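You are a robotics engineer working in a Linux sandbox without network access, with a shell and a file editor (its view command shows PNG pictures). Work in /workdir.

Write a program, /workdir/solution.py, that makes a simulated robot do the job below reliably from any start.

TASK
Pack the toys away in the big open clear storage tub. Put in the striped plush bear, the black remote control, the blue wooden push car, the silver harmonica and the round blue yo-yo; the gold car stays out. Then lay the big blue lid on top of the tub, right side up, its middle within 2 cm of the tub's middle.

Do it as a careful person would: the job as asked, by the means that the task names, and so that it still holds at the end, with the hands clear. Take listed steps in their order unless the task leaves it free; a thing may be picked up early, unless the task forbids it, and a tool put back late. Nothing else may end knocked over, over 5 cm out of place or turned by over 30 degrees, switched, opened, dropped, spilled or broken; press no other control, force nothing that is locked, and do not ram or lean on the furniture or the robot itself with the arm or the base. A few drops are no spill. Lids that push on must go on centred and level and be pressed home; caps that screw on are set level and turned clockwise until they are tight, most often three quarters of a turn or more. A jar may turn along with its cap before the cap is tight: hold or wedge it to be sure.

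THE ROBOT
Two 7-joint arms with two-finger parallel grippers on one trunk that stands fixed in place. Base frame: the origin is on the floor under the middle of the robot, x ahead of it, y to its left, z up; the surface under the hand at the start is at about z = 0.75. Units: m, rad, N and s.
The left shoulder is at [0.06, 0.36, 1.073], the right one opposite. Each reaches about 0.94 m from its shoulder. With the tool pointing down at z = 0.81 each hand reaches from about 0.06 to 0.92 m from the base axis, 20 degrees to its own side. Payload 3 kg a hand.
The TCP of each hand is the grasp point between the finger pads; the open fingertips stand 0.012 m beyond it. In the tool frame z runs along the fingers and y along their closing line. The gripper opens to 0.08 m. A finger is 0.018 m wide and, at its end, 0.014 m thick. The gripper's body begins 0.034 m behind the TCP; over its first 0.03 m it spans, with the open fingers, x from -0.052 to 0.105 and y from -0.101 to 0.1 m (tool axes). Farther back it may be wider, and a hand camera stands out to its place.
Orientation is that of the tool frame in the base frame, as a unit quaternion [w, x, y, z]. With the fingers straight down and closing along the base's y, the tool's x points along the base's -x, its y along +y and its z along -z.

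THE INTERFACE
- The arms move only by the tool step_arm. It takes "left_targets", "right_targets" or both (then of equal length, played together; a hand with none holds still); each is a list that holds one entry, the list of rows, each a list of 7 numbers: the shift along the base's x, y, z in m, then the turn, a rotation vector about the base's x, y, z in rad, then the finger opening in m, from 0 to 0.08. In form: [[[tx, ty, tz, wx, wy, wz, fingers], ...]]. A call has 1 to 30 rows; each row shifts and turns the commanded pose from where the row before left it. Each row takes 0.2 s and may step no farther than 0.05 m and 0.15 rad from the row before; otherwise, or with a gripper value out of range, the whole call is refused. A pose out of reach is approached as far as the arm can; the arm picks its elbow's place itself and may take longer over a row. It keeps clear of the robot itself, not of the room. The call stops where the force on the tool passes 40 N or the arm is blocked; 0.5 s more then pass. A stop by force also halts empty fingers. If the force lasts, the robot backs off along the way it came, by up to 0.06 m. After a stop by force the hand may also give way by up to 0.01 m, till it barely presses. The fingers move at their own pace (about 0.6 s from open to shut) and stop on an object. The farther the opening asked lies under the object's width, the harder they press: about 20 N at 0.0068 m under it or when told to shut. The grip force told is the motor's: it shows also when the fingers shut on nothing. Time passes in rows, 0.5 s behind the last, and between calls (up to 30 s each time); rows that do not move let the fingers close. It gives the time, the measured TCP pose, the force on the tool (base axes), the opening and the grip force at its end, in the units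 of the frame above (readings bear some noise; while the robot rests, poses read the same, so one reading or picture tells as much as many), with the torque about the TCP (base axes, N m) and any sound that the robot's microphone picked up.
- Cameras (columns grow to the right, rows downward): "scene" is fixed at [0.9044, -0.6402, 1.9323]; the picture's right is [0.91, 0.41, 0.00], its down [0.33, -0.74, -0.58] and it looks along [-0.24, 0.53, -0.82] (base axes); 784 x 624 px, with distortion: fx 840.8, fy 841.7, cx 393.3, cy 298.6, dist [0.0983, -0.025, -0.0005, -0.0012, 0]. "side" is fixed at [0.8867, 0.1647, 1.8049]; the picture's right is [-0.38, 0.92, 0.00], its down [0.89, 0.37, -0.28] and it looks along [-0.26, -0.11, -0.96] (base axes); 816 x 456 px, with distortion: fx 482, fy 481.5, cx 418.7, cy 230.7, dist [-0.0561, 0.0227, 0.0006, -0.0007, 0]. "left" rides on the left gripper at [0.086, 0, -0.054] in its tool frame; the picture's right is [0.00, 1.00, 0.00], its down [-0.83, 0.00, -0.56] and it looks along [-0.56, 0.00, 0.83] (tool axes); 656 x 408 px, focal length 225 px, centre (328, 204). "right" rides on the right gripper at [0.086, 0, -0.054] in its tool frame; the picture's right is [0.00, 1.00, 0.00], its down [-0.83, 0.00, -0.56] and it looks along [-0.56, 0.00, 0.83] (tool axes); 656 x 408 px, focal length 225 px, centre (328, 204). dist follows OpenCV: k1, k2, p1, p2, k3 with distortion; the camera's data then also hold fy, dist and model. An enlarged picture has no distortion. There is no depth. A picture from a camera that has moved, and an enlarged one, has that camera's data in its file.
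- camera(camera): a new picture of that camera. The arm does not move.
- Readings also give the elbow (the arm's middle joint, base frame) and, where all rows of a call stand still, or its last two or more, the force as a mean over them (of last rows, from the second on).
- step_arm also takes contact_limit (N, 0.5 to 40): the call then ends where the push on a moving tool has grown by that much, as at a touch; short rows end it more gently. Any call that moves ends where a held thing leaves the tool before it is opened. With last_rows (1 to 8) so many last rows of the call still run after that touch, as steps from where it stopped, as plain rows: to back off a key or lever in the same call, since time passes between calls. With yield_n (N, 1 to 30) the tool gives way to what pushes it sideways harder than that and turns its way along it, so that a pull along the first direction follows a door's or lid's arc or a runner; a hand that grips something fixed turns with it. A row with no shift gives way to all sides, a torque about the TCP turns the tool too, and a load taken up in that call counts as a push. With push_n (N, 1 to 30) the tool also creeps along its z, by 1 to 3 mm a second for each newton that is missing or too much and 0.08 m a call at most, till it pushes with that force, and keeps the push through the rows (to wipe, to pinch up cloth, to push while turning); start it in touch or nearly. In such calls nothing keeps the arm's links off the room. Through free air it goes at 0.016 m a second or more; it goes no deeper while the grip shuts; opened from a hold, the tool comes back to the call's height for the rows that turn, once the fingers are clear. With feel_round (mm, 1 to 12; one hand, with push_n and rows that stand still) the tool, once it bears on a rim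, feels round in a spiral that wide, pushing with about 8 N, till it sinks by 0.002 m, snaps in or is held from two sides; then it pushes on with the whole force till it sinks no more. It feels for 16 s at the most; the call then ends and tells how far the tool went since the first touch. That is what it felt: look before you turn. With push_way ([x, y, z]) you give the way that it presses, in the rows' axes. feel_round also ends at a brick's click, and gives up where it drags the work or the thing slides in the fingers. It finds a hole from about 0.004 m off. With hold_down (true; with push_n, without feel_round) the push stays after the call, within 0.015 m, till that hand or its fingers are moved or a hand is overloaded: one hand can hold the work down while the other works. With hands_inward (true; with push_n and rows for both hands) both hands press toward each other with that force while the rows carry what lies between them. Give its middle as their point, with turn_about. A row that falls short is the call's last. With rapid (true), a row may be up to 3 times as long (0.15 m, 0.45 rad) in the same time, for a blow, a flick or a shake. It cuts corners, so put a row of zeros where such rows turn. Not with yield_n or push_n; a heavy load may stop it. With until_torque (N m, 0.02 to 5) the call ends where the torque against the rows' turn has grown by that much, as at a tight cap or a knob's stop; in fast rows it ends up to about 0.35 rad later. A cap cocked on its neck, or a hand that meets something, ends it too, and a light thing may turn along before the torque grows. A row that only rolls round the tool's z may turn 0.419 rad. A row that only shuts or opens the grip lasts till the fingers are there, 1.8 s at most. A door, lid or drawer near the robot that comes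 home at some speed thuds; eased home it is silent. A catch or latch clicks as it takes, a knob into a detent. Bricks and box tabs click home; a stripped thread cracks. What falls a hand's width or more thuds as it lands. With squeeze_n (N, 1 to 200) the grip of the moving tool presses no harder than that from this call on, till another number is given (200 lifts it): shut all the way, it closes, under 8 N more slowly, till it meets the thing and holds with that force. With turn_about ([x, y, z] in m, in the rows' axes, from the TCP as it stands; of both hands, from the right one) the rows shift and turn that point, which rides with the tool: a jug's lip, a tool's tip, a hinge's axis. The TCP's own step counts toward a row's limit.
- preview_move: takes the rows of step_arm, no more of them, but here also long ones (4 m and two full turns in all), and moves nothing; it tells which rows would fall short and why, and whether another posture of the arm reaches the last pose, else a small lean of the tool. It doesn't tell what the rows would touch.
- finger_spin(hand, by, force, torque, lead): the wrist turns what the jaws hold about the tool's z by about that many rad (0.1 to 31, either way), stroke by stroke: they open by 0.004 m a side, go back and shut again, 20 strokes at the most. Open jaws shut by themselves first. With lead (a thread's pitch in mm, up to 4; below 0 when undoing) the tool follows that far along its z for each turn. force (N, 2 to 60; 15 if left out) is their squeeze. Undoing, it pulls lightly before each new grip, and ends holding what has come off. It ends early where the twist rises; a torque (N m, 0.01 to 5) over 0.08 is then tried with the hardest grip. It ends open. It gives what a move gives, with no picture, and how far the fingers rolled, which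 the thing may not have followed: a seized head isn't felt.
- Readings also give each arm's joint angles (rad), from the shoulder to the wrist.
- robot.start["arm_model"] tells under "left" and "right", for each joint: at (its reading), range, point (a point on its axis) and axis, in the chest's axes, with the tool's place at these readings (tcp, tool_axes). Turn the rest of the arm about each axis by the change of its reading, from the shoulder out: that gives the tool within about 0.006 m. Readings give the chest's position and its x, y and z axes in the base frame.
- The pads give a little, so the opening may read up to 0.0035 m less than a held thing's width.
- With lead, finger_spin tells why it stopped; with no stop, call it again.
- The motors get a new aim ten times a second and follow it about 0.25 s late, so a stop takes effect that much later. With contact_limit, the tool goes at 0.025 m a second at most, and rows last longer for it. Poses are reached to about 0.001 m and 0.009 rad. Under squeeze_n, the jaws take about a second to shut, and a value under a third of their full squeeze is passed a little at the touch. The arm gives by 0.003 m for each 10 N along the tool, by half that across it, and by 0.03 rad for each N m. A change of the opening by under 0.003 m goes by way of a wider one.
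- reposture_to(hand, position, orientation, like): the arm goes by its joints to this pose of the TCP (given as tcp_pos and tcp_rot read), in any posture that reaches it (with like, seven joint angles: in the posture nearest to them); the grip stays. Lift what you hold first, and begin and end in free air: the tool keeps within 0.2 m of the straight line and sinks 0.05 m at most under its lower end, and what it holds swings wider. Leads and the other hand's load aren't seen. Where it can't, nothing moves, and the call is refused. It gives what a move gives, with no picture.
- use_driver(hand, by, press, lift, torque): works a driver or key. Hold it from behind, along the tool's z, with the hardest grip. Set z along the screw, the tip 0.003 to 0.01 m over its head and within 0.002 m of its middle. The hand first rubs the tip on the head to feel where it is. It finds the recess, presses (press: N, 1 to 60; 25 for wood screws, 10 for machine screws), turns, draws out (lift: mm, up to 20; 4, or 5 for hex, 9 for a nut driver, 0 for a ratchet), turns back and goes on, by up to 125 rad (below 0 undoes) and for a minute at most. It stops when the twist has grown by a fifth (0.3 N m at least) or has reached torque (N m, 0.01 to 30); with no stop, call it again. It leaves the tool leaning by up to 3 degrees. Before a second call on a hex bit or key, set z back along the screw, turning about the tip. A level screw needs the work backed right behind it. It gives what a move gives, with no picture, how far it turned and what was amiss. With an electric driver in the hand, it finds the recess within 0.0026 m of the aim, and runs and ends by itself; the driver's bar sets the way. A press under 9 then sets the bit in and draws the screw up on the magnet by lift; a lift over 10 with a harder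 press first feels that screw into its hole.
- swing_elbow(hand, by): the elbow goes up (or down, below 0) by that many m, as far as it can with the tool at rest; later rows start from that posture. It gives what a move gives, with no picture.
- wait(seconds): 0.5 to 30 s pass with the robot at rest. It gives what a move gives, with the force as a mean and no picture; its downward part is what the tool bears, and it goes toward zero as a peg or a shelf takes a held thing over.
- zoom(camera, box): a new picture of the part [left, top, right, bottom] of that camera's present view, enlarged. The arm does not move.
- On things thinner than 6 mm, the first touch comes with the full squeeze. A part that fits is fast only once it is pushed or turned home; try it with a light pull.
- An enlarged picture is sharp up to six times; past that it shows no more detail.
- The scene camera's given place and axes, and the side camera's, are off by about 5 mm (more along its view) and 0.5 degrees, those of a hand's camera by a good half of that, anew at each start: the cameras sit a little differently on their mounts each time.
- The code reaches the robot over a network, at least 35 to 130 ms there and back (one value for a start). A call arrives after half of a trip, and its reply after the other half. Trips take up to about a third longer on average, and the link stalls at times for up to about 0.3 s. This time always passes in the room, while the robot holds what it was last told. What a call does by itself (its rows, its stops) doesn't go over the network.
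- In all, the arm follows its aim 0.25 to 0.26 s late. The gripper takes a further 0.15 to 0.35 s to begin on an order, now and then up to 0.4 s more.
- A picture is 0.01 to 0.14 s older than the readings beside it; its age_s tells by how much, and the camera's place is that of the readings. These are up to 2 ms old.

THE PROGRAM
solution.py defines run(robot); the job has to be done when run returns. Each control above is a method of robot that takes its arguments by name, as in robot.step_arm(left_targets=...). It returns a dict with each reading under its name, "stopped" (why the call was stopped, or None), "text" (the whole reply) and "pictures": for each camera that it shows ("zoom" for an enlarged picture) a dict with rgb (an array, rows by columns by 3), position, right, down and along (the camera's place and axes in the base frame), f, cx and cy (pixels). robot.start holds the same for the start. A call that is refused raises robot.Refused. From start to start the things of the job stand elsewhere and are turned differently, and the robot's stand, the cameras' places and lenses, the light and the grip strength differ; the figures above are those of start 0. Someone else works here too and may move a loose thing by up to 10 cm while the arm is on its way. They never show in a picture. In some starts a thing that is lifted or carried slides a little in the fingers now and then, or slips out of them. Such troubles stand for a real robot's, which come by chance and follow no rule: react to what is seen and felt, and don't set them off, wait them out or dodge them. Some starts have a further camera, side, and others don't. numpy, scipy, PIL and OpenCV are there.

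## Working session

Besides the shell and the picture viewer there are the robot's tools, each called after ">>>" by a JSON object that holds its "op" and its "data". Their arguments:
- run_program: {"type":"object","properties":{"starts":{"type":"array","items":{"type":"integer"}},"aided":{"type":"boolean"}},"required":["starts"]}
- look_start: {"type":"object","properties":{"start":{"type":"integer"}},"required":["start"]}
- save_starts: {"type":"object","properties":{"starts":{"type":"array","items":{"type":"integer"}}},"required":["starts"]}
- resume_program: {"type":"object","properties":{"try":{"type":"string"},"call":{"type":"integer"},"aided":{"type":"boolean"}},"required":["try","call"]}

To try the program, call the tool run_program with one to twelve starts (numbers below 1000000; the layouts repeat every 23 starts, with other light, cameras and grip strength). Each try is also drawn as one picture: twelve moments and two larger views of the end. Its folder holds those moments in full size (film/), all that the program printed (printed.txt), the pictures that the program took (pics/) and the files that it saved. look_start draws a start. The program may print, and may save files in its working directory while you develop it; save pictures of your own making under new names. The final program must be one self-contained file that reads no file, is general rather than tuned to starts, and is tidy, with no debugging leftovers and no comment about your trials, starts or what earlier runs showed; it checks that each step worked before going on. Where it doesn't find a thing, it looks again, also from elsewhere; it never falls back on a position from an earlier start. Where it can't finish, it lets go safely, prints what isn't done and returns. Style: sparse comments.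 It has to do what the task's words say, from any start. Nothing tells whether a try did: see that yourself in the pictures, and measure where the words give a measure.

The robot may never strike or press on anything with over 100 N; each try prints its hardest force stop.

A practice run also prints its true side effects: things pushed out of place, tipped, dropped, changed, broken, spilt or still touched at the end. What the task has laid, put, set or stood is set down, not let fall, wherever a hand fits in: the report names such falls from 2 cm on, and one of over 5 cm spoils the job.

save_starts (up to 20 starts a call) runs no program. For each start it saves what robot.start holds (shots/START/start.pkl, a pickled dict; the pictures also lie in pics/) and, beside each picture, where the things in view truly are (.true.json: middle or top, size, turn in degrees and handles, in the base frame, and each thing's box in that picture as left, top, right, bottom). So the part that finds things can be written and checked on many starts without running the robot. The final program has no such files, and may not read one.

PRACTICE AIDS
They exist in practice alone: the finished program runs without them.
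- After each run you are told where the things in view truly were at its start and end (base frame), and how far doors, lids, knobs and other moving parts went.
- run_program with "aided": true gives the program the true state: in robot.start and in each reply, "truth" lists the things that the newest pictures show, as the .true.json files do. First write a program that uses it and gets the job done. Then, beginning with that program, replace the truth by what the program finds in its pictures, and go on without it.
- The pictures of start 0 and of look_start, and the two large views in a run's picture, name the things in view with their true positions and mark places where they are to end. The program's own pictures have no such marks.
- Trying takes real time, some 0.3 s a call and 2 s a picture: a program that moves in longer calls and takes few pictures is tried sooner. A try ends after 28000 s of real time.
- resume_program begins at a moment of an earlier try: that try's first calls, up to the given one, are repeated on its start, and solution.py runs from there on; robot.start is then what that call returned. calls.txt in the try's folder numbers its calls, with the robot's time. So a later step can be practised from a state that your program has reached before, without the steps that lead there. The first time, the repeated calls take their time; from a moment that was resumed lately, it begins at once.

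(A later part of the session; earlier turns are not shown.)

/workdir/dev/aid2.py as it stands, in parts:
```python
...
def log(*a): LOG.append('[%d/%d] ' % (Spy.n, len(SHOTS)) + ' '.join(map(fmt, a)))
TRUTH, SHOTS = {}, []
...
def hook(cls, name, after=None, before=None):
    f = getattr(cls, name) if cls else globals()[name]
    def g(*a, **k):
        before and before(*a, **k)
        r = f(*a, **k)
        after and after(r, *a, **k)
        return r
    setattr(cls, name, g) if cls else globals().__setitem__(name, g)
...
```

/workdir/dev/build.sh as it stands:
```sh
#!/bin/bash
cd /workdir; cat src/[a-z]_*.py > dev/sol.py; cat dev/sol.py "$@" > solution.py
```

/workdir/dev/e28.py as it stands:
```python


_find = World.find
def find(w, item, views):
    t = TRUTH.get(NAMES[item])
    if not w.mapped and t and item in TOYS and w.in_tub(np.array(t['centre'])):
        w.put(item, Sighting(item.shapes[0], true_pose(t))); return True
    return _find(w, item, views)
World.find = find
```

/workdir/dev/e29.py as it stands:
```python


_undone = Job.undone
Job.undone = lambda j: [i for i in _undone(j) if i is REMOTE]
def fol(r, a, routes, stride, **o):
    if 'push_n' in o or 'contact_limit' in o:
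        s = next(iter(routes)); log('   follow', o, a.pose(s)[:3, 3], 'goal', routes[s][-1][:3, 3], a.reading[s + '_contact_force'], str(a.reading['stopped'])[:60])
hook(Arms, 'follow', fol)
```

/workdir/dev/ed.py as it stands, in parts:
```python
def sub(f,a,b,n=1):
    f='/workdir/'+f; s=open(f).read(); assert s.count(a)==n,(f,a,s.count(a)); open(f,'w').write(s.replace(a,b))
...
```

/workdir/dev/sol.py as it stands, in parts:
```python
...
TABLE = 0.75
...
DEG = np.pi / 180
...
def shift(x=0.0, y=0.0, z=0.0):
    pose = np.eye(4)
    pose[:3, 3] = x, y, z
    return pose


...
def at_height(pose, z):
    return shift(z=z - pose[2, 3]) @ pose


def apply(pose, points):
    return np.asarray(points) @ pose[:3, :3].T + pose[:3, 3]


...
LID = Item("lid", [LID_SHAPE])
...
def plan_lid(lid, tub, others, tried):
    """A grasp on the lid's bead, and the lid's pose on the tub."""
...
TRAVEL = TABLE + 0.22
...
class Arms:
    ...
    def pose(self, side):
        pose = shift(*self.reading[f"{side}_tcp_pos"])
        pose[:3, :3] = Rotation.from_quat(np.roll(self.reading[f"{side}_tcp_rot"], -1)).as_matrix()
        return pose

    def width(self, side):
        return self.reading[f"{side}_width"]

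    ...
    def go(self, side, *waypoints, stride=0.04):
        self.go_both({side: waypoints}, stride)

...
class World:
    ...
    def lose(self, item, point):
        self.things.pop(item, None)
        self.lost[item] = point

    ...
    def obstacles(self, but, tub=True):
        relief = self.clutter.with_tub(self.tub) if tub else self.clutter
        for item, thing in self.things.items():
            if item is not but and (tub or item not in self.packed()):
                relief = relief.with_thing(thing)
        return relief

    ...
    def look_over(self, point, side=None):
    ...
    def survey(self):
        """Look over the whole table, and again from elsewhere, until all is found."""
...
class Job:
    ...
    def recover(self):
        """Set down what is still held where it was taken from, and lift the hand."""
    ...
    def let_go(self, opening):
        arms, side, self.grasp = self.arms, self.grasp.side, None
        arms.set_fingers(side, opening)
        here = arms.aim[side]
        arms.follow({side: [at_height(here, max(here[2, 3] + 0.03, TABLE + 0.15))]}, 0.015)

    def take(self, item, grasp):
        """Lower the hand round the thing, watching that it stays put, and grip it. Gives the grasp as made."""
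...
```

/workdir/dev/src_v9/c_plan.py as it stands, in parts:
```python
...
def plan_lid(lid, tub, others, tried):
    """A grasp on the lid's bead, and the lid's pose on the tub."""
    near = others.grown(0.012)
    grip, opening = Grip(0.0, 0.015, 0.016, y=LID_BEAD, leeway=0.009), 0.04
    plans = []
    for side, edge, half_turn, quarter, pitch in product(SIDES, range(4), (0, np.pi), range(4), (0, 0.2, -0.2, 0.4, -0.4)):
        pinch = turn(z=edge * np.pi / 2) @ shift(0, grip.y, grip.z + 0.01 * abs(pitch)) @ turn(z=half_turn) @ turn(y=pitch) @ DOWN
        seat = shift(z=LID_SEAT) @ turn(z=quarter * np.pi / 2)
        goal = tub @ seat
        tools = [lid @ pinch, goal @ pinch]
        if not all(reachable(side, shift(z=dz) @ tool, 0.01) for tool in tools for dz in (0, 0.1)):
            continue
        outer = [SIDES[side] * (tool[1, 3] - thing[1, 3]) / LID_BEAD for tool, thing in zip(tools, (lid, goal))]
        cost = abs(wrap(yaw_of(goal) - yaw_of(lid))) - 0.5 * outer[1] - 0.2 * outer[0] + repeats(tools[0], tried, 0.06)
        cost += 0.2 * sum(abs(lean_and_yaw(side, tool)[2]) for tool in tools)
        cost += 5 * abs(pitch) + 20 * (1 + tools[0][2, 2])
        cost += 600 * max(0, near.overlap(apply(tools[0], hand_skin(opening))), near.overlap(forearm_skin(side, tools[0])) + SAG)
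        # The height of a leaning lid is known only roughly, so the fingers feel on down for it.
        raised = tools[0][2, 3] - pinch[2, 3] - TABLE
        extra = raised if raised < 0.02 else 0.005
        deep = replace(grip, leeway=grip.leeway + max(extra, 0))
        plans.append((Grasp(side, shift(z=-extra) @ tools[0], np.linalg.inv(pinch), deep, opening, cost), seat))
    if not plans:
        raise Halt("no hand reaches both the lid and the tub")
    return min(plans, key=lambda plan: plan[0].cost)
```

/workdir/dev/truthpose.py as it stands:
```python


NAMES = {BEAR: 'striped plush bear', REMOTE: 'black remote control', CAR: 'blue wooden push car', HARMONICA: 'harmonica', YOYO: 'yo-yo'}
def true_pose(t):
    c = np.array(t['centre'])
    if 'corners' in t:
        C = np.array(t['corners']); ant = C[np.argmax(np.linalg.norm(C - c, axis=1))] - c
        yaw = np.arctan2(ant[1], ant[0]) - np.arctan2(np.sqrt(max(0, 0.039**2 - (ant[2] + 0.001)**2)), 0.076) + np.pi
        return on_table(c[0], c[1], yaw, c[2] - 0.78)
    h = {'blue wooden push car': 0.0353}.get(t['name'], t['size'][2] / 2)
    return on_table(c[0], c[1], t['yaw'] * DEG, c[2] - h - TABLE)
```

View /tmp/sheet.png

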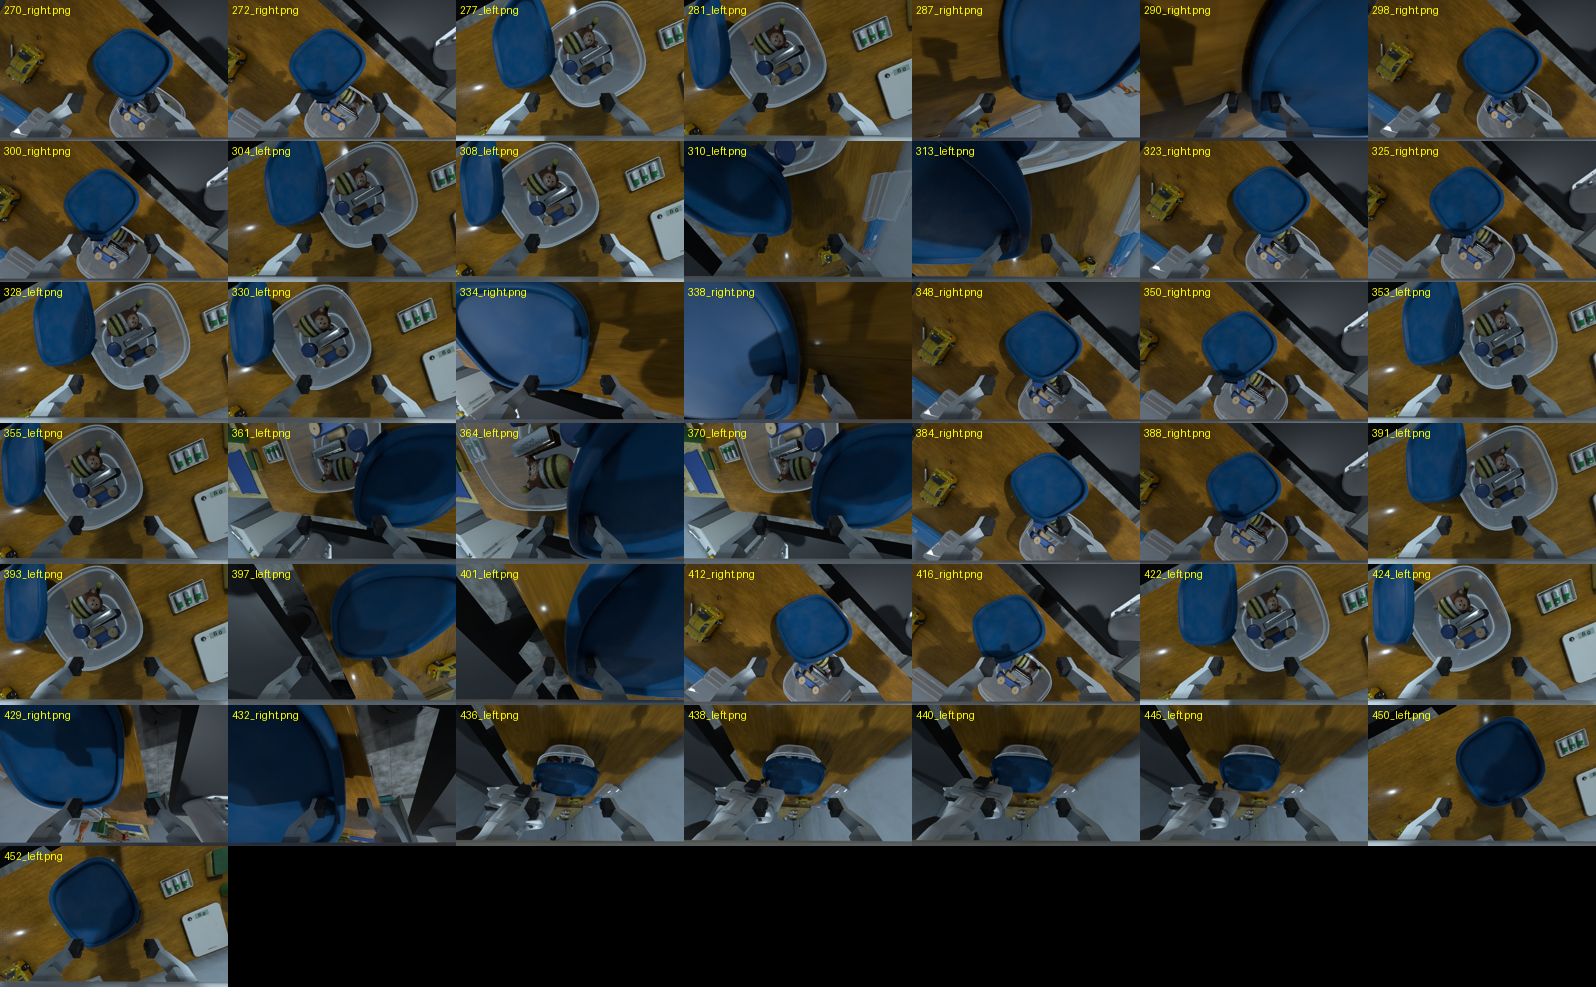

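```bash
cd /workdir && sed -n '/^def fol/,$p' dev/e29.py | sed '1i\\n' > dev/e30.py && cat >> dev/e30.py <<'E'
def lidstate(r, a, side, opening, squeeze=200):
    t = TRUTH['blue tub lid']; log('   fingers', opening, 'width', a.width(side), a.reading[side + '_contact_force'], 'lid', t['centre'], t.get('tilt'))
hook(Arms, 'set_fingers', lidstate)
E
dev/build.sh dev/truthpose.py dev/aid2.py dev/e28.py dev/e30.py; sed -n 246,390p runs/084_start427/calls.txt | awk '{printf "%s@%.1f%s ", $1, $2, ($4=="step_arm"?"":substr($4,1,3))}' | cut -c1-900; sed -n '/^LID_RINGS/,/^LID = /p' src/b_models.py; grep -n "LID_BEAD\b.*=\|^FINGER" src/b_models.py
```

```text
246@588.4cam 247@590.0 248@594.1 249@594.3cam 250@595.8 251@597.6 252@598.8wai 253@599.9wai 254@601.2 255@603.8 256@608.5 257@608.6cam 258@611.2 259@611.3cam 260@617.1 261@621.5 262@621.6cam 263@622.6 264@624.2rep 265@626.6 266@626.8cam 267@631.9 268@632.0cam 269@633.1 270@637.8 271@638.0cam 272@639.4 273@641.4 274@642.5wai 275@643.7wai 276@644.9 277@647.2 278@652.4 279@656.9 280@657.0cam 281@659.6 282@659.8cam 283@665.7 284@670.1 285@670.3cam 286@673.0 287@673.1cam 288@677.8 289@684.4 290@686.7 291@686.9cam 292@688.5 293@692.6 294@692.7cam 295@694.0 296@695.8 297@697.0wai 298@698.1wai 299@699.3 300@702.0 301@704.2 302@705.5rep 303@711.8 304@711.9cam 305@714.4 306@714.5cam 307@720.2 308@724.7 309@724.8cam 310@727.3 311@727.4cam 312@728.9 313@730.5rep 314@737.2 315@738.2 316@738.4cam 317@740.0 318@744.3 319@744.4cam 320@745.3 321@747.5 322@749.8 323@751.0rep 324@752.3 325@752.5cam 326@753
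LID_RINGS = (0.1269, 0), (0.1259, 0.0115), (0.122, 0.014), (0.117, 0.014), (0.112, 0.014)
LID_SHAPE = Shape([("azure", np.vstack([squircle(half, z, 160) for half, z in LID_RINGS]))], period=90)
LID = Item("lid", [LID_SHAPE])
159:LID_BEAD, LID_SEAT = 0.1212, 0.100
175:FINGER = ((0.012, 0, 0.014), (0.004, 0, 0.015), (-0.006, 0, 0.016), (-0.015, 0.01, 0.021), (-0.025, 0.01, 0.026))
```

>>> {"op": "resume_program", "data": {"try": "084_start427", "call": 230, "aided": true}}

```text
start 427: the program ran to its end; ended at 898 s after 169 calls; force stops 0; side effects: none; picture: runs/085_start427/film.png
truly, at the start (base frame, m): striped plush bear middle [0.613, -0.158, 0.78]; clear storage tub middle [0.56, 0.133, 0.804], turned -86.0 degrees; blue wooden push car middle [0.88, 0.145, 0.785], turned -73.0 degrees; black remote control middle [0.773, -0.143, 0.765], turned -43.0 degrees; yo-yo middle [0.856, 0.271, 0.768], turned -63.0 degrees; harmonica middle [0.806, 0.011, 0.76], turned 33.0 degrees; blue tub lid middle [0.39, -0.14, 0.757], turned -90.0 degrees; orange forward key middle [0.737, -0.132, 0.767], slid to -0.0 (shut 0.0, open 0.002); left car door middle [0.74, -0.348, 0.779], turned to 0.0 degrees (shut 0.0, open 60.0); rear axle middle [0.683, -0.382, 0.765], turned to -0.0 degrees (shut 0.0, open 360.0); gold toy car middle [0.735, -0.381, 0.781], turned -89.0 degrees; battery middle [0.61, 0.435, 0.761], turned 3.0 degrees
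truly, at the end (base frame, m): striped plush bear middle [0.493, 0.131, 0.786]; clear storage tub middle [0.56, 0.134, 0.804], turned -86.0 degrees; blue wooden push car middle [0.605, 0.132, 0.781], turned 94.0 degrees; black remote control middle [0.558, 0.166, 0.769], turned -87.0 degrees; yo-yo middle [0.562, 0.066, 0.772], turned 0.0 degrees; harmonica middle [0.556, 0.156, 0.795], turned 96.0 degrees; blue tub lid middle [0.56, 0.134, 0.857], turned -86.0 degrees; sponge middle [0.6, 0.645, 0.766]; battery middle [0.61, 0.505, 0.761], turned -3.0 degrees; battery middle [0.61, 0.47, 0.761], turned 0.0 degrees; plastic cup middle [0.725, 0.67, 0.8], turned -90.0 degrees; white battery tray middle [0.61, 0.47, 0.757], turned -90.0 degrees; battery middle [0.61, 0.435, 0.761], turned 3.0 degrees; small steel screwdriver middle [0.71, -0.485, 0.754], turned -149.0 degrees; surface spray bottle trigger middle [0.894, 0.67, 0.93], turned to -0.0 degrees (shut 0.0, open 20.0); rear axle middle [0.683, -0.382, 0.765], turned to -0.0 degrees (shut 0.0, open 360.0)
truly, parts that move: orange forward key slides from 0 (shut) to 2 (open) mm: -0 at the start, -0 to -0 on the way, -0 at the end; left car door turns from 0 (shut) to 60 (open) degrees: 0 at the start, 0 to 0 on the way, 0 at the end; rear axle turns from 0 (shut) to 360 (open) degrees: -0 at the start, -0 to -0 on the way, -0 at the end; right car door turns from 0 (shut) to 60 (open) degrees: 0 at the start, 0 to 0 on the way, 0 at the end; left front wheel turns from 0 (shut) to 360 (open) degrees: 0 at the start, 0 to 0 on the way, 0 at the end; rear push car wheels turns from 0 (shut) to 360 (open) degrees: 0 at the start, -4.8 to 19.1 on the way, 19.1 at the end; front push car wheels turns from 0 (shut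) to 360 (open) degrees: 0 at the start, -3.2 to 214.5 on the way, 202.3 at the end; kitchen scale tare button slides from 0 (shut) to 2 (open) mm: -0 at the start, -0 to -0 on the way, -0 at the end
```

```bash
cd /workdir && cp dev/v9.py solution.py; grep -v "reposture\|inspect" runs/085_start427/log.txt | tr -s ' ' | cut -c1-150
```

```text
[24/12] survey tub e[-1 -1] y0 lid e[ 8 2 -8] y6 t14/26 s0.81 bear e[0 0 0] y0 t0/None s0.00 car e[0 0 0] y0 t0/113 s0.00 yo-y e[0 0 0] y0 t0/0 s0.00 
[34/14] TAKE lid right cost 0.400 grip (0.000 0.000 0.000) lean [13. -5.]
[38/15] recheck lid e[14 2 -8] y1 t14/26 s0.62 drift 0.017
[40/15] follow {'contact_limit': 3.5} [ 0.444 -0.167 0.789] goal [ 0.443 -0.169 0.788] [0.0, 0.1, 0.2] None
[41/16] recheck lid e[ 5 4 -8] y-2 t14/27 s0.97 drift 0.013
[42/16] fingers 0.000 width 0.000 [0.9, 0.2, 0.1] lid [0.427, -0.065, 0.816] 26
[42/16] HALT the lid is not gripped
[45/16] fingers 0.040 width 0.040 [0.0, -0.4, 0.2] lid [0.427, -0.066, 0.816] 26
[52/18] find lid e[0 0 0] y-5 t25/25 s0.90
[61/20] TAKE lid left cost 1.853 grip (0.000 0.000 0.000) lean [ 20. -14.]
[63/21] recheck lid e[0 0 0] y-5 t25/25 s0.92 drift 0.001
[65/21] follow {'contact_limit': 3.5} [0.428 0.045 0.867] goal [0.428 0.045 0.862] [-0.8, -0.3, 1.1] stopped in row 19 (left hand): the force on the t
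[65/21] feel left 0.005
[66/22] recheck lid e[-2 0 0] y-5 t25/25 s0.91 drift 0.005
[67/22] fingers 0.000 width 0.015 [0.4, -0.4, 0.4] lid [0.426, -0.063, 0.817] 25
[67/22] width 0.015
[68/22] STOP stopped in row 6 (left hand): the held thing left the tool; the commanded pose is now the measured one
[68/22] HALT stopped in row 6 (left hand): the held thing left the tool; the commanded pose is now the measured o
[71/22] fingers 0.040 width 0.040 [0.2, -0.6, -0.4] lid [0.43, -0.065, 0.816] 26
[79/24] find lid e[0 1 0] y-0 t26/26 s0.92
[91/26] TAKE lid right cost 1.808 grip (0.000 0.000 0.000) lean [12. -9.]
[95/27] recheck lid e[-2 0 0] y-2 t26/26 s0.96 drift 0.006
[97/27] follow {'contact_limit': 3.5} [ 0.309 -0.055 0.803] goal [ 0.308 -0.055 0.804] [-0.1, -0.2, 1.6] None
[98/28] recheck lid e[-1 -4 0] y-1 t26/25 s0.97 drift 0.004
[100/28] fingers 0.000 width 0.011 [-1.6, 1.4, 0.9] lid [0.428, -0.064, 0.816] 25
[100/28] width 0.011
[101/28] STOP stopped in row 7 (right hand): the held thing left the tool; the commanded pose is now the measured one
[101/28] HALT stopped in row 7 (right hand): the held thing left the tool; the commanded pose is now the measured 
[104/28] fingers 0.040 width 0.040 [-0.3, 0.6, 0.2] lid [0.439, -0.066, 0.816] 27
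[111/30] find lid e[ 1 1 -1] y-1 t26/27 s0.91
[118/32] TAKE lid left cost 2.003 grip (0.000 0.000 0.000) lean [13. -7.]
[120/33] recheck lid e[ 0 2 -1] y-1 t26/27 s0.96 drift 0.001
[122/33] follow {'contact_limit': 3.5} [ 0.319 -0.044 0.811] goal [ 0.319 -0.045 0.81 ] [-0.6, 0.0, 0.1] None
[123/34] recheck lid e[ 2 5 -2] y-1 t26/26 s0.78 drift 0.006
[124/34] fingers 0.000 width 0.014 [0.4, -0.3, 0.3] lid [0.436, -0.066, 0.816] 26
[124/34] width 0.014
[125/34] STOP stopped in row 6 (left hand): the held thing left the tool; the commanded pose is now the measured one
[125/34] HALT stopped in row 6 (left hand): the held thing left the tool; the commanded pose is now the measured o
[128/34] fingers 0.040 width 0.040 [0.4, 0.7, -0.7] lid [0.443, -0.066, 0.816] 28
[138/36] find lid e[0 1 0] y0 t27/28 s0.92
[145/38] TAKE lid left cost 2.185 grip (0.000 0.000 0.000) lean [15. -4.]
[147/39] recheck lid e[0 1 0] y1 t27/28 s0.85 drift 0.001
[149/39] t 859 blue tub lid moved [ 0. -0.004 0.003] tilt 29
[149/39] follow {'contact_limit': 3.5} [ 0.561 -0.094 0.825] goal [ 0.561 -0.094 0.822] [0.2, 1.3, 2.7] None
[150/40] recheck lid e[ 2 10 -3] y3 t27/29 s0.64 drift 0.011
[152/40] fingers 0.000 width 0.015 [-0.3, -1.4, 1.8] lid [0.445, -0.069, 0.816] 28
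[152/40] width 0.015
[155/41] held lid e[ 1 -2 0] y2 t2/3 s0.88
[155/41] track True tub e[ 0 -1] y0
[157/42] held lid e[ 0 -3 0] y2 t2/2 s0.91
[157/42] track True tub e[ 0 -1] y0
[159/43] held lid e[ 1 -4 1] y1 t1/1 s0.95
[159/43] track True tub e[ 0 -1] y0
[160/43] follow {'contact_limit': 3} [0.681 0.146 0.872] goal [0.681 0.146 0.868] [-0.4, 0.6, 0.5] stopped in row 10 (left hand): the force on the too
[160/43] feel left 0.004
[161/43] fingers 0.030 width 0.030 [0.0, 0.7, 0.1] lid [0.56, 0.134, 0.857] 0
[169/46] cpu 22.433
```

```bash
cd /workdir && cat > dev/e31.py <<'E'


def work(j):
    w, arms = j.world, j.arms
    w.survey()
    for n in range(6):
        try:
            w.lose(LID, np.array(TRUTH['blue tub lid']['centre'])); w.find(LID, w.look_over(w.lost[LID]))
            lying = w.things[LID].pose
            g, seat = plan_lid(lying, w.tub, w.obstacles(LID), j.tried)
            g = j.take(LID, g); s = g.side
            log('TEST pinch h', g.tool[2, 3] - TABLE, 'pitch', np.arccos(-g.held[2, 2]) / DEG, 'force', arms.reading[s + '_gripper_force'])
            out = []
            try:
                for dz in (.01, .02, .03, .04, .05, .06, .08):
                    arms.go(s, shift(z=dz) @ g.tool, stride=.005)
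                    c = apply(np.linalg.inv(arms.pose(s)), TRUTH['blue tub lid']['centre'])
                    out.append('%.1f%s' % (arms.width(s) * 1000, ((c - g.held[:3, 3]) * 1000).round().astype(int)))
            finally: log('TEST', *out)
            arms.go(s, g.tool, stride=.006); j.let_go(.04)
        except Halt: j.recover()
Job.work = work
E
dev/build.sh dev/truthpose.py dev/aid2.py dev/e28.py dev/e31.py
```

```text
(no output)
```

>>> {"op": "resume_program", "data": {"try": "084_start427", "call": 230, "aided": true}}

```text
start 427: the program ran to its end; ended at 970 s after 191 calls; force stops 0; side effects: none; picture: runs/086_start427/film.png
truly, at the start (base frame, m): striped plush bear middle [0.613, -0.158, 0.78]; clear storage tub middle [0.56, 0.133, 0.804], turned -86.0 degrees; blue wooden push car middle [0.88, 0.145, 0.785], turned -73.0 degrees; black remote control middle [0.773, -0.143, 0.765], turned -43.0 degrees; yo-yo middle [0.856, 0.271, 0.768], turned -63.0 degrees; harmonica middle [0.806, 0.011, 0.76], turned 33.0 degrees; blue tub lid middle [0.39, -0.14, 0.757], turned -90.0 degrees; orange forward key middle [0.737, -0.132, 0.767], slid to -0.0 (shut 0.0, open 0.002); left car door middle [0.74, -0.348, 0.779], turned to 0.0 degrees (shut 0.0, open 60.0); rear axle middle [0.683, -0.382, 0.765], turned to -0.0 degrees (shut 0.0, open 360.0); gold toy car middle [0.735, -0.381, 0.781], turned -89.0 degrees; battery middle [0.61, 0.435, 0.761], turned 3.0 degrees
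truly, at the end (base frame, m): striped plush bear middle [0.493, 0.13, 0.786]; clear storage tub middle [0.56, 0.135, 0.804], turned -85.0 degrees; blue wooden push car middle [0.604, 0.134, 0.781], turned 95.0 degrees; black remote control middle [0.557, 0.167, 0.769], turned -86.0 degrees; yo-yo middle [0.563, 0.067, 0.772], turned 1.0 degrees; harmonica middle [0.555, 0.157, 0.795], turned 97.0 degrees; blue tub lid middle [0.425, -0.064, 0.816], turned -91.0 degrees; sponge middle [0.6, 0.645, 0.766]; battery middle [0.61, 0.505, 0.761], turned -3.0 degrees; battery middle [0.61, 0.47, 0.761], turned 0.0 degrees; plastic cup middle [0.725, 0.67, 0.8], turned -90.0 degrees; white battery tray middle [0.61, 0.47, 0.757], turned -90.0 degrees; battery middle [0.61, 0.435, 0.761], turned 3.0 degrees; small steel screwdriver middle [0.71, -0.485, 0.754], turned -149.0 degrees; surface spray bottle trigger middle [0.894, 0.67, 0.93], turned to -0.0 degrees (shut 0.0, open 20.0); rear axle middle [0.683, -0.382, 0.765], turned to -0.0 degrees (shut 0.0, open 360.0)
truly, parts that move: orange forward key slides from 0 (shut) to 2 (open) mm: -0 at the start, -0 to -0 on the way, -0 at the end; left car door turns from 0 (shut) to 60 (open) degrees: 0 at the start, 0 to 0 on the way, 0 at the end; rear axle turns from 0 (shut) to 360 (open) degrees: -0 at the start, -0 to -0 on the way, -0 at the end; rear push car wheels turns from 0 (shut) to 360 (open) degrees: 18.2 at the start, 18.2 to 18.2 on the way, 18.2 at the end; black reverse key slides from 0 (shut) to 2 (open) mm: -0 at the start, -0 to -0 on the way, -0 at the end; front push car wheels turns from 0 (shut) to 360 (open) degrees: 201.4 at the start, 201.4 to 201.4 on the way, 201.4 at the end; right car door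 turns from 0 (shut) to 60 (open) degrees: 0 at the start, 0 to 0 on the way, 0 at the end; left front wheel turns from 0 (shut) to 360 (open) degrees: 0 at the start, 0 to 0 on the way, 0 at the end
```

```bash
cd /workdir && cp dev/v9.py solution.py; grep "TEST\|find\|HALT\|width\|feel" runs/086_start427/log.txt | tr -s ' ' | cut -c1-150
```

```text
[28/14] find lid e[ 0 -1 0] y-0 t26/26 s0.93
[32/15] feel left 0.011
[34/16] width 0.015
[34/16] TEST pinch h 0.015 pitch 0.000 force 23.600
[41/16] TEST 14.5[ 0 -3 -11] 11.3[ 2 -1 -2] 11.2[ 3 -1 3] 11.0[ 2 -1 8] 11.0[ 2 -2 11] 11.0[ 3 -1 10] 11.0[ 2 -1 10]
[48/18] find lid e[0 0 0] y-1 t26/26 s0.93
[53/19] feel left 0.005
[55/20] width 0.016
[55/20] TEST pinch h 0.116 pitch 0.000 force 24.200
[62/20] TEST 15.6[ 1 2 -3] 15.5[2 2 4] 15.0[ 1 3 10] 14.9[ 1 3 15] 14.9[ 1 4 20] 14.9[ 2 4 19] 14.9[ 1 3 20]
[76/22] find lid e[0 0 1] y-5 t25/25 s0.92
[81/23] feel left 0.011
[83/24] width 0.014
[83/24] TEST pinch h 0.015 pitch 0.000 force 23.800
[90/24] TEST 14.1[ 0 2 -11] 11.5[-2 1 -3] 11.4[-2 1 2] 10.9[-2 1 7] 10.9[-2 2 11] 10.9[-1 1 11] 10.9[-1 2 12]
[99/26] find lid e[1 0 0] y-5 t25/25 s0.92
[114/29] width 0.015
[114/29] TEST pinch h 0.095 pitch 11.459 force 24.100
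[117/29] HALT stopped in row 7 (left hand): the held thing left the tool; the commanded pose is now the measured o
[117/29] TEST 11.1[ 1 0 -1] 11.0[2 2 8]
[132/31] find lid e[0 0 0] y-1 t25/25 s0.91
[140/32] feel left 0.006
[149/34] feel left 0.004
[151/34] width 0.016
[151/34] TEST pinch h 0.112 pitch 0.000 force 24.200
[158/34] TEST 15.5[ 0 -2 -3] 15.3[-1 -2 3] 15.3[ 0 -2 10] 15.2[ 0 -3 15] 15.1[ 0 -3 20] 15.1[ 0 -4 20] 15.1[ 0 -3 20]
[171/36] find lid e[0 0 1] y-5 t25/25 s0.91
[176/37] feel left 0.004
[178/38] width 0.015
[178/38] TEST pinch h 0.113 pitch 11.459 force 23.400
[185/38] TEST 15.2[ 0 1 -3] 14.8[0 2 4] 14.8[0 3 9] 14.7[-1 3 15] 14.2[-2 4 22] 14.2[-2 4 22] 14.2[-2 5 22]
```

```bash
cd /workdir && (cd dev; python3 - <<'E'
from ed import *
sub('src/c_plan.py','cost += 5 * abs(pitch) + 20 * (1 + tools[0][2, 2])','cost += 20 * (abs(pitch) + 1 + tools[0][2, 2])')
E
) && cat > dev/e31.py <<'E'


def work(j):
    w, arms = j.world, j.arms
    w.survey()
    for n in range(12):
        try:
            w.lose(LID, np.array(TRUTH['blue tub lid']['centre'])); w.find(LID, w.look_over(w.lost[LID]))
            lying = w.things[LID].pose
            if n % 2: j.tried.pop()
            g, seat = plan_lid(lying, w.tub, w.obstacles(LID), j.tried)
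            g = j.take(LID, g); s = g.side
            log('TEST', 'slow' if n % 2 == 0 else 'FAST', s, 'pinch h', g.tool[2, 3] - TABLE, 'pitch', np.arccos(min(1, -g.held[2, 2])) / DEG, 'w', arms.width(s), 'tilt', TRUTH['blue tub lid']['tilt'])
            if n % 2 == 0: arms.go(s, shift(z=.06) @ g.tool, stride=.006)
            arms.go(s, at_height(g.tool, TRAVEL), stride=.02)
            c = apply(np.linalg.inv(arms.pose(s)), TRUTH['blue tub lid']['centre'])
            log('TEST   held %.1f%s' % (arms.width(s) * 1000, ((c - g.held[:3, 3]) * 1000).round().astype(int)))
            arms.go(s, g.tool, stride=.01); j.let_go(.04)
        except Halt: j.recover()
Job.work = work
E
dev/build.sh dev/truthpose.py dev/aid2.py dev/e28.py dev/e31.py
```

```text
(no output)
```

>>> {"op": "resume_program", "data": {"try": "084_start427", "call": 230, "aided": true}}

```text
start 427: the program ran to its end; ended at 1205 s after 300 calls; force stops 1, the hardest at 42 N; side effects: blue tub lid was let fall 4 cm into its place; picture: runs/087_start427/film.png
truly, at the start (base frame, m): striped plush bear middle [0.613, -0.158, 0.78]; clear storage tub middle [0.56, 0.133, 0.804], turned -86.0 degrees; blue wooden push car middle [0.88, 0.145, 0.785], turned -73.0 degrees; black remote control middle [0.773, -0.143, 0.765], turned -43.0 degrees; yo-yo middle [0.856, 0.271, 0.768], turned -63.0 degrees; harmonica middle [0.806, 0.011, 0.76], turned 33.0 degrees; blue tub lid middle [0.39, -0.14, 0.757], turned -90.0 degrees; orange forward key middle [0.737, -0.132, 0.767], slid to -0.0 (shut 0.0, open 0.002); left car door middle [0.74, -0.348, 0.779], turned to 0.0 degrees (shut 0.0, open 60.0); rear axle middle [0.683, -0.382, 0.765], turned to -0.0 degrees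 (shut 0.0, open 360.0); gold toy car middle [0.735, -0.381, 0.781], turned -89.0 degrees; battery middle [0.61, 0.435, 0.761], turned 3.0 degrees
truly, at the end (base frame, m): striped plush bear middle [0.493, 0.131, 0.786]; clear storage tub middle [0.561, 0.134, 0.804], turned -86.0 degrees; blue wooden push car middle [0.606, 0.133, 0.781], turned 94.0 degrees; black remote control middle [0.559, 0.167, 0.769], turned -87.0 degrees; yo-yo middle [0.563, 0.067, 0.772], turned 0.0 degrees; harmonica middle [0.556, 0.157, 0.795], turned 96.0 degrees; blue tub lid middle [0.435, -0.073, 0.814], turned -95.0 degrees; sponge middle [0.6, 0.645, 0.766]; battery middle [0.61, 0.505, 0.761], turned -3.0 degrees; battery middle [0.61, 0.47, 0.761], turned 0.0 degrees; plastic cup middle [0.725, 0.67, 0.8], turned -90.0 degrees; white battery tray middle [0.61, 0.47, 0.757], turned -90.0 degrees; battery middle [0.61, 0.435, 0.761], turned 3.0 degrees; small steel screwdriver middle [0.71, -0.485, 0.754], turned -149.0 degrees; surface spray bottle trigger middle [0.894, 0.67, 0.93], turned to -0.0 degrees (shut 0.0, open 20.0); rear axle middle [0.683, -0.382, 0.765], turned to -0.0 degrees (shut 0.0, open 360.0)
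truly, parts that move: orange forward key slides from 0 (shut) to 2 (open) mm: -0 at the start, -0 to -0 on the way, -0 at the end; left car door turns from 0 (shut) to 60 (open) degrees: 0 at the start, 0 to 0 on the way, 0 at the end; rear axle turns from 0 (shut) to 360 (open) degrees: -0 at the start, -0 to -0 on the way, -0 at the end; rear push car wheels turns from 0 (shut) to 360 (open) degrees: 18.2 at the start, 18.1 to 18.2 on the way, 18.2 at the end; black reverse key slides from 0 (shut) to 2 (open) mm: -0 at the start, -0 to -0 on the way, -0 at the end; front push car wheels turns from 0 (shut) to 360 (open) degrees: 201.4 at the start, 201.4 to 201.4 on the way, 201.4 at the end; right car door turns from 0 (shut) to 60 (open) degrees: 0 at the start, 0 to 0 on the way, 0 at the end; left front wheel turns from 0 (shut) to 360 (open) degrees: 0 at the start, 0 to 0 on the way, 0 at the end
```

```bash
cd /workdir && cp dev/v9.py solution.py; grep "TEST\|HALT" runs/087_start427/log.txt | tr -s ' ' | cut -c1-80
```

```text
[34/16] TEST slow right pinch h 0.015 pitch 0.000 w 0.014 tilt 28
[36/16] TEST held 11.3[ 2 -2 12]
[52/20] TEST FAST left pinch h 0.117 pitch 0.000 w 0.016 tilt 26
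[53/20] HALT stopped in row 6 (left hand): the held thing left the tool; the com
[75/24] TEST slow right pinch h 0.015 pitch 0.000 w 0.015 tilt 26
[77/24] TEST held 11.1[ 4 -2 11]
[78/24] HALT stopped in row 26 (right hand): the force on the tool passed its li
[95/28] TEST FAST right pinch h 0.015 pitch 0.000 w 0.015 tilt 27
[96/28] HALT stopped in row 6 (right hand): the held thing left the tool; the co
[114/32] TEST slow right pinch h 0.015 pitch 0.000 w 0.015 tilt 26
[115/32] HALT stopped in row 11 (right hand): the held thing left the tool; the 
[132/36] TEST FAST right pinch h 0.015 pitch 0.000 w 0.015 tilt 27
[133/36] HALT stopped in row 6 (right hand): the held thing left the tool; the c
[153/40] TEST slow left pinch h 0.115 pitch 0.000 w 0.016 tilt 26
[155/40] HALT stopped in row 3 (left hand): the held thing left the tool; the co
[185/45] TEST FAST left pinch h 0.111 pitch 0.000 w 0.016 tilt 24
[186/45] TEST held 14.8[ 2 -4 22]
[214/50] TEST slow left pinch h 0.077 pitch 0.000 w 0.015 tilt 25
[215/50] HALT stopped in row 16 (left hand): the held thing left the tool; the c
[245/55] TEST FAST left pinch h 0.080 pitch 0.000 w 0.015 tilt 26
[246/55] TEST held 11.4[-3 2 10]
[267/59] TEST slow left pinch h 0.112 pitch 0.000 w 0.015 tilt 24
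[269/59] TEST held 12.2[-3 2 16]
[292/63] TEST FAST left pinch h 0.112 pitch 0.000 w 0.014 tilt 23
[293/63] HALT stopped in row 10 (left hand): the held thing left the tool; the c
```

```bash
cd /workdir && rm -rf src && cp -r dev/src_v9 src && dev/build.sh && md5sum solution.py dev/v9.py
```

```text
0a6a88c2a22d0e1de8b463dac16ce94f  solution.py
0a6a88c2a22d0e1de8b463dac16ce94f  dev/v9.py
```

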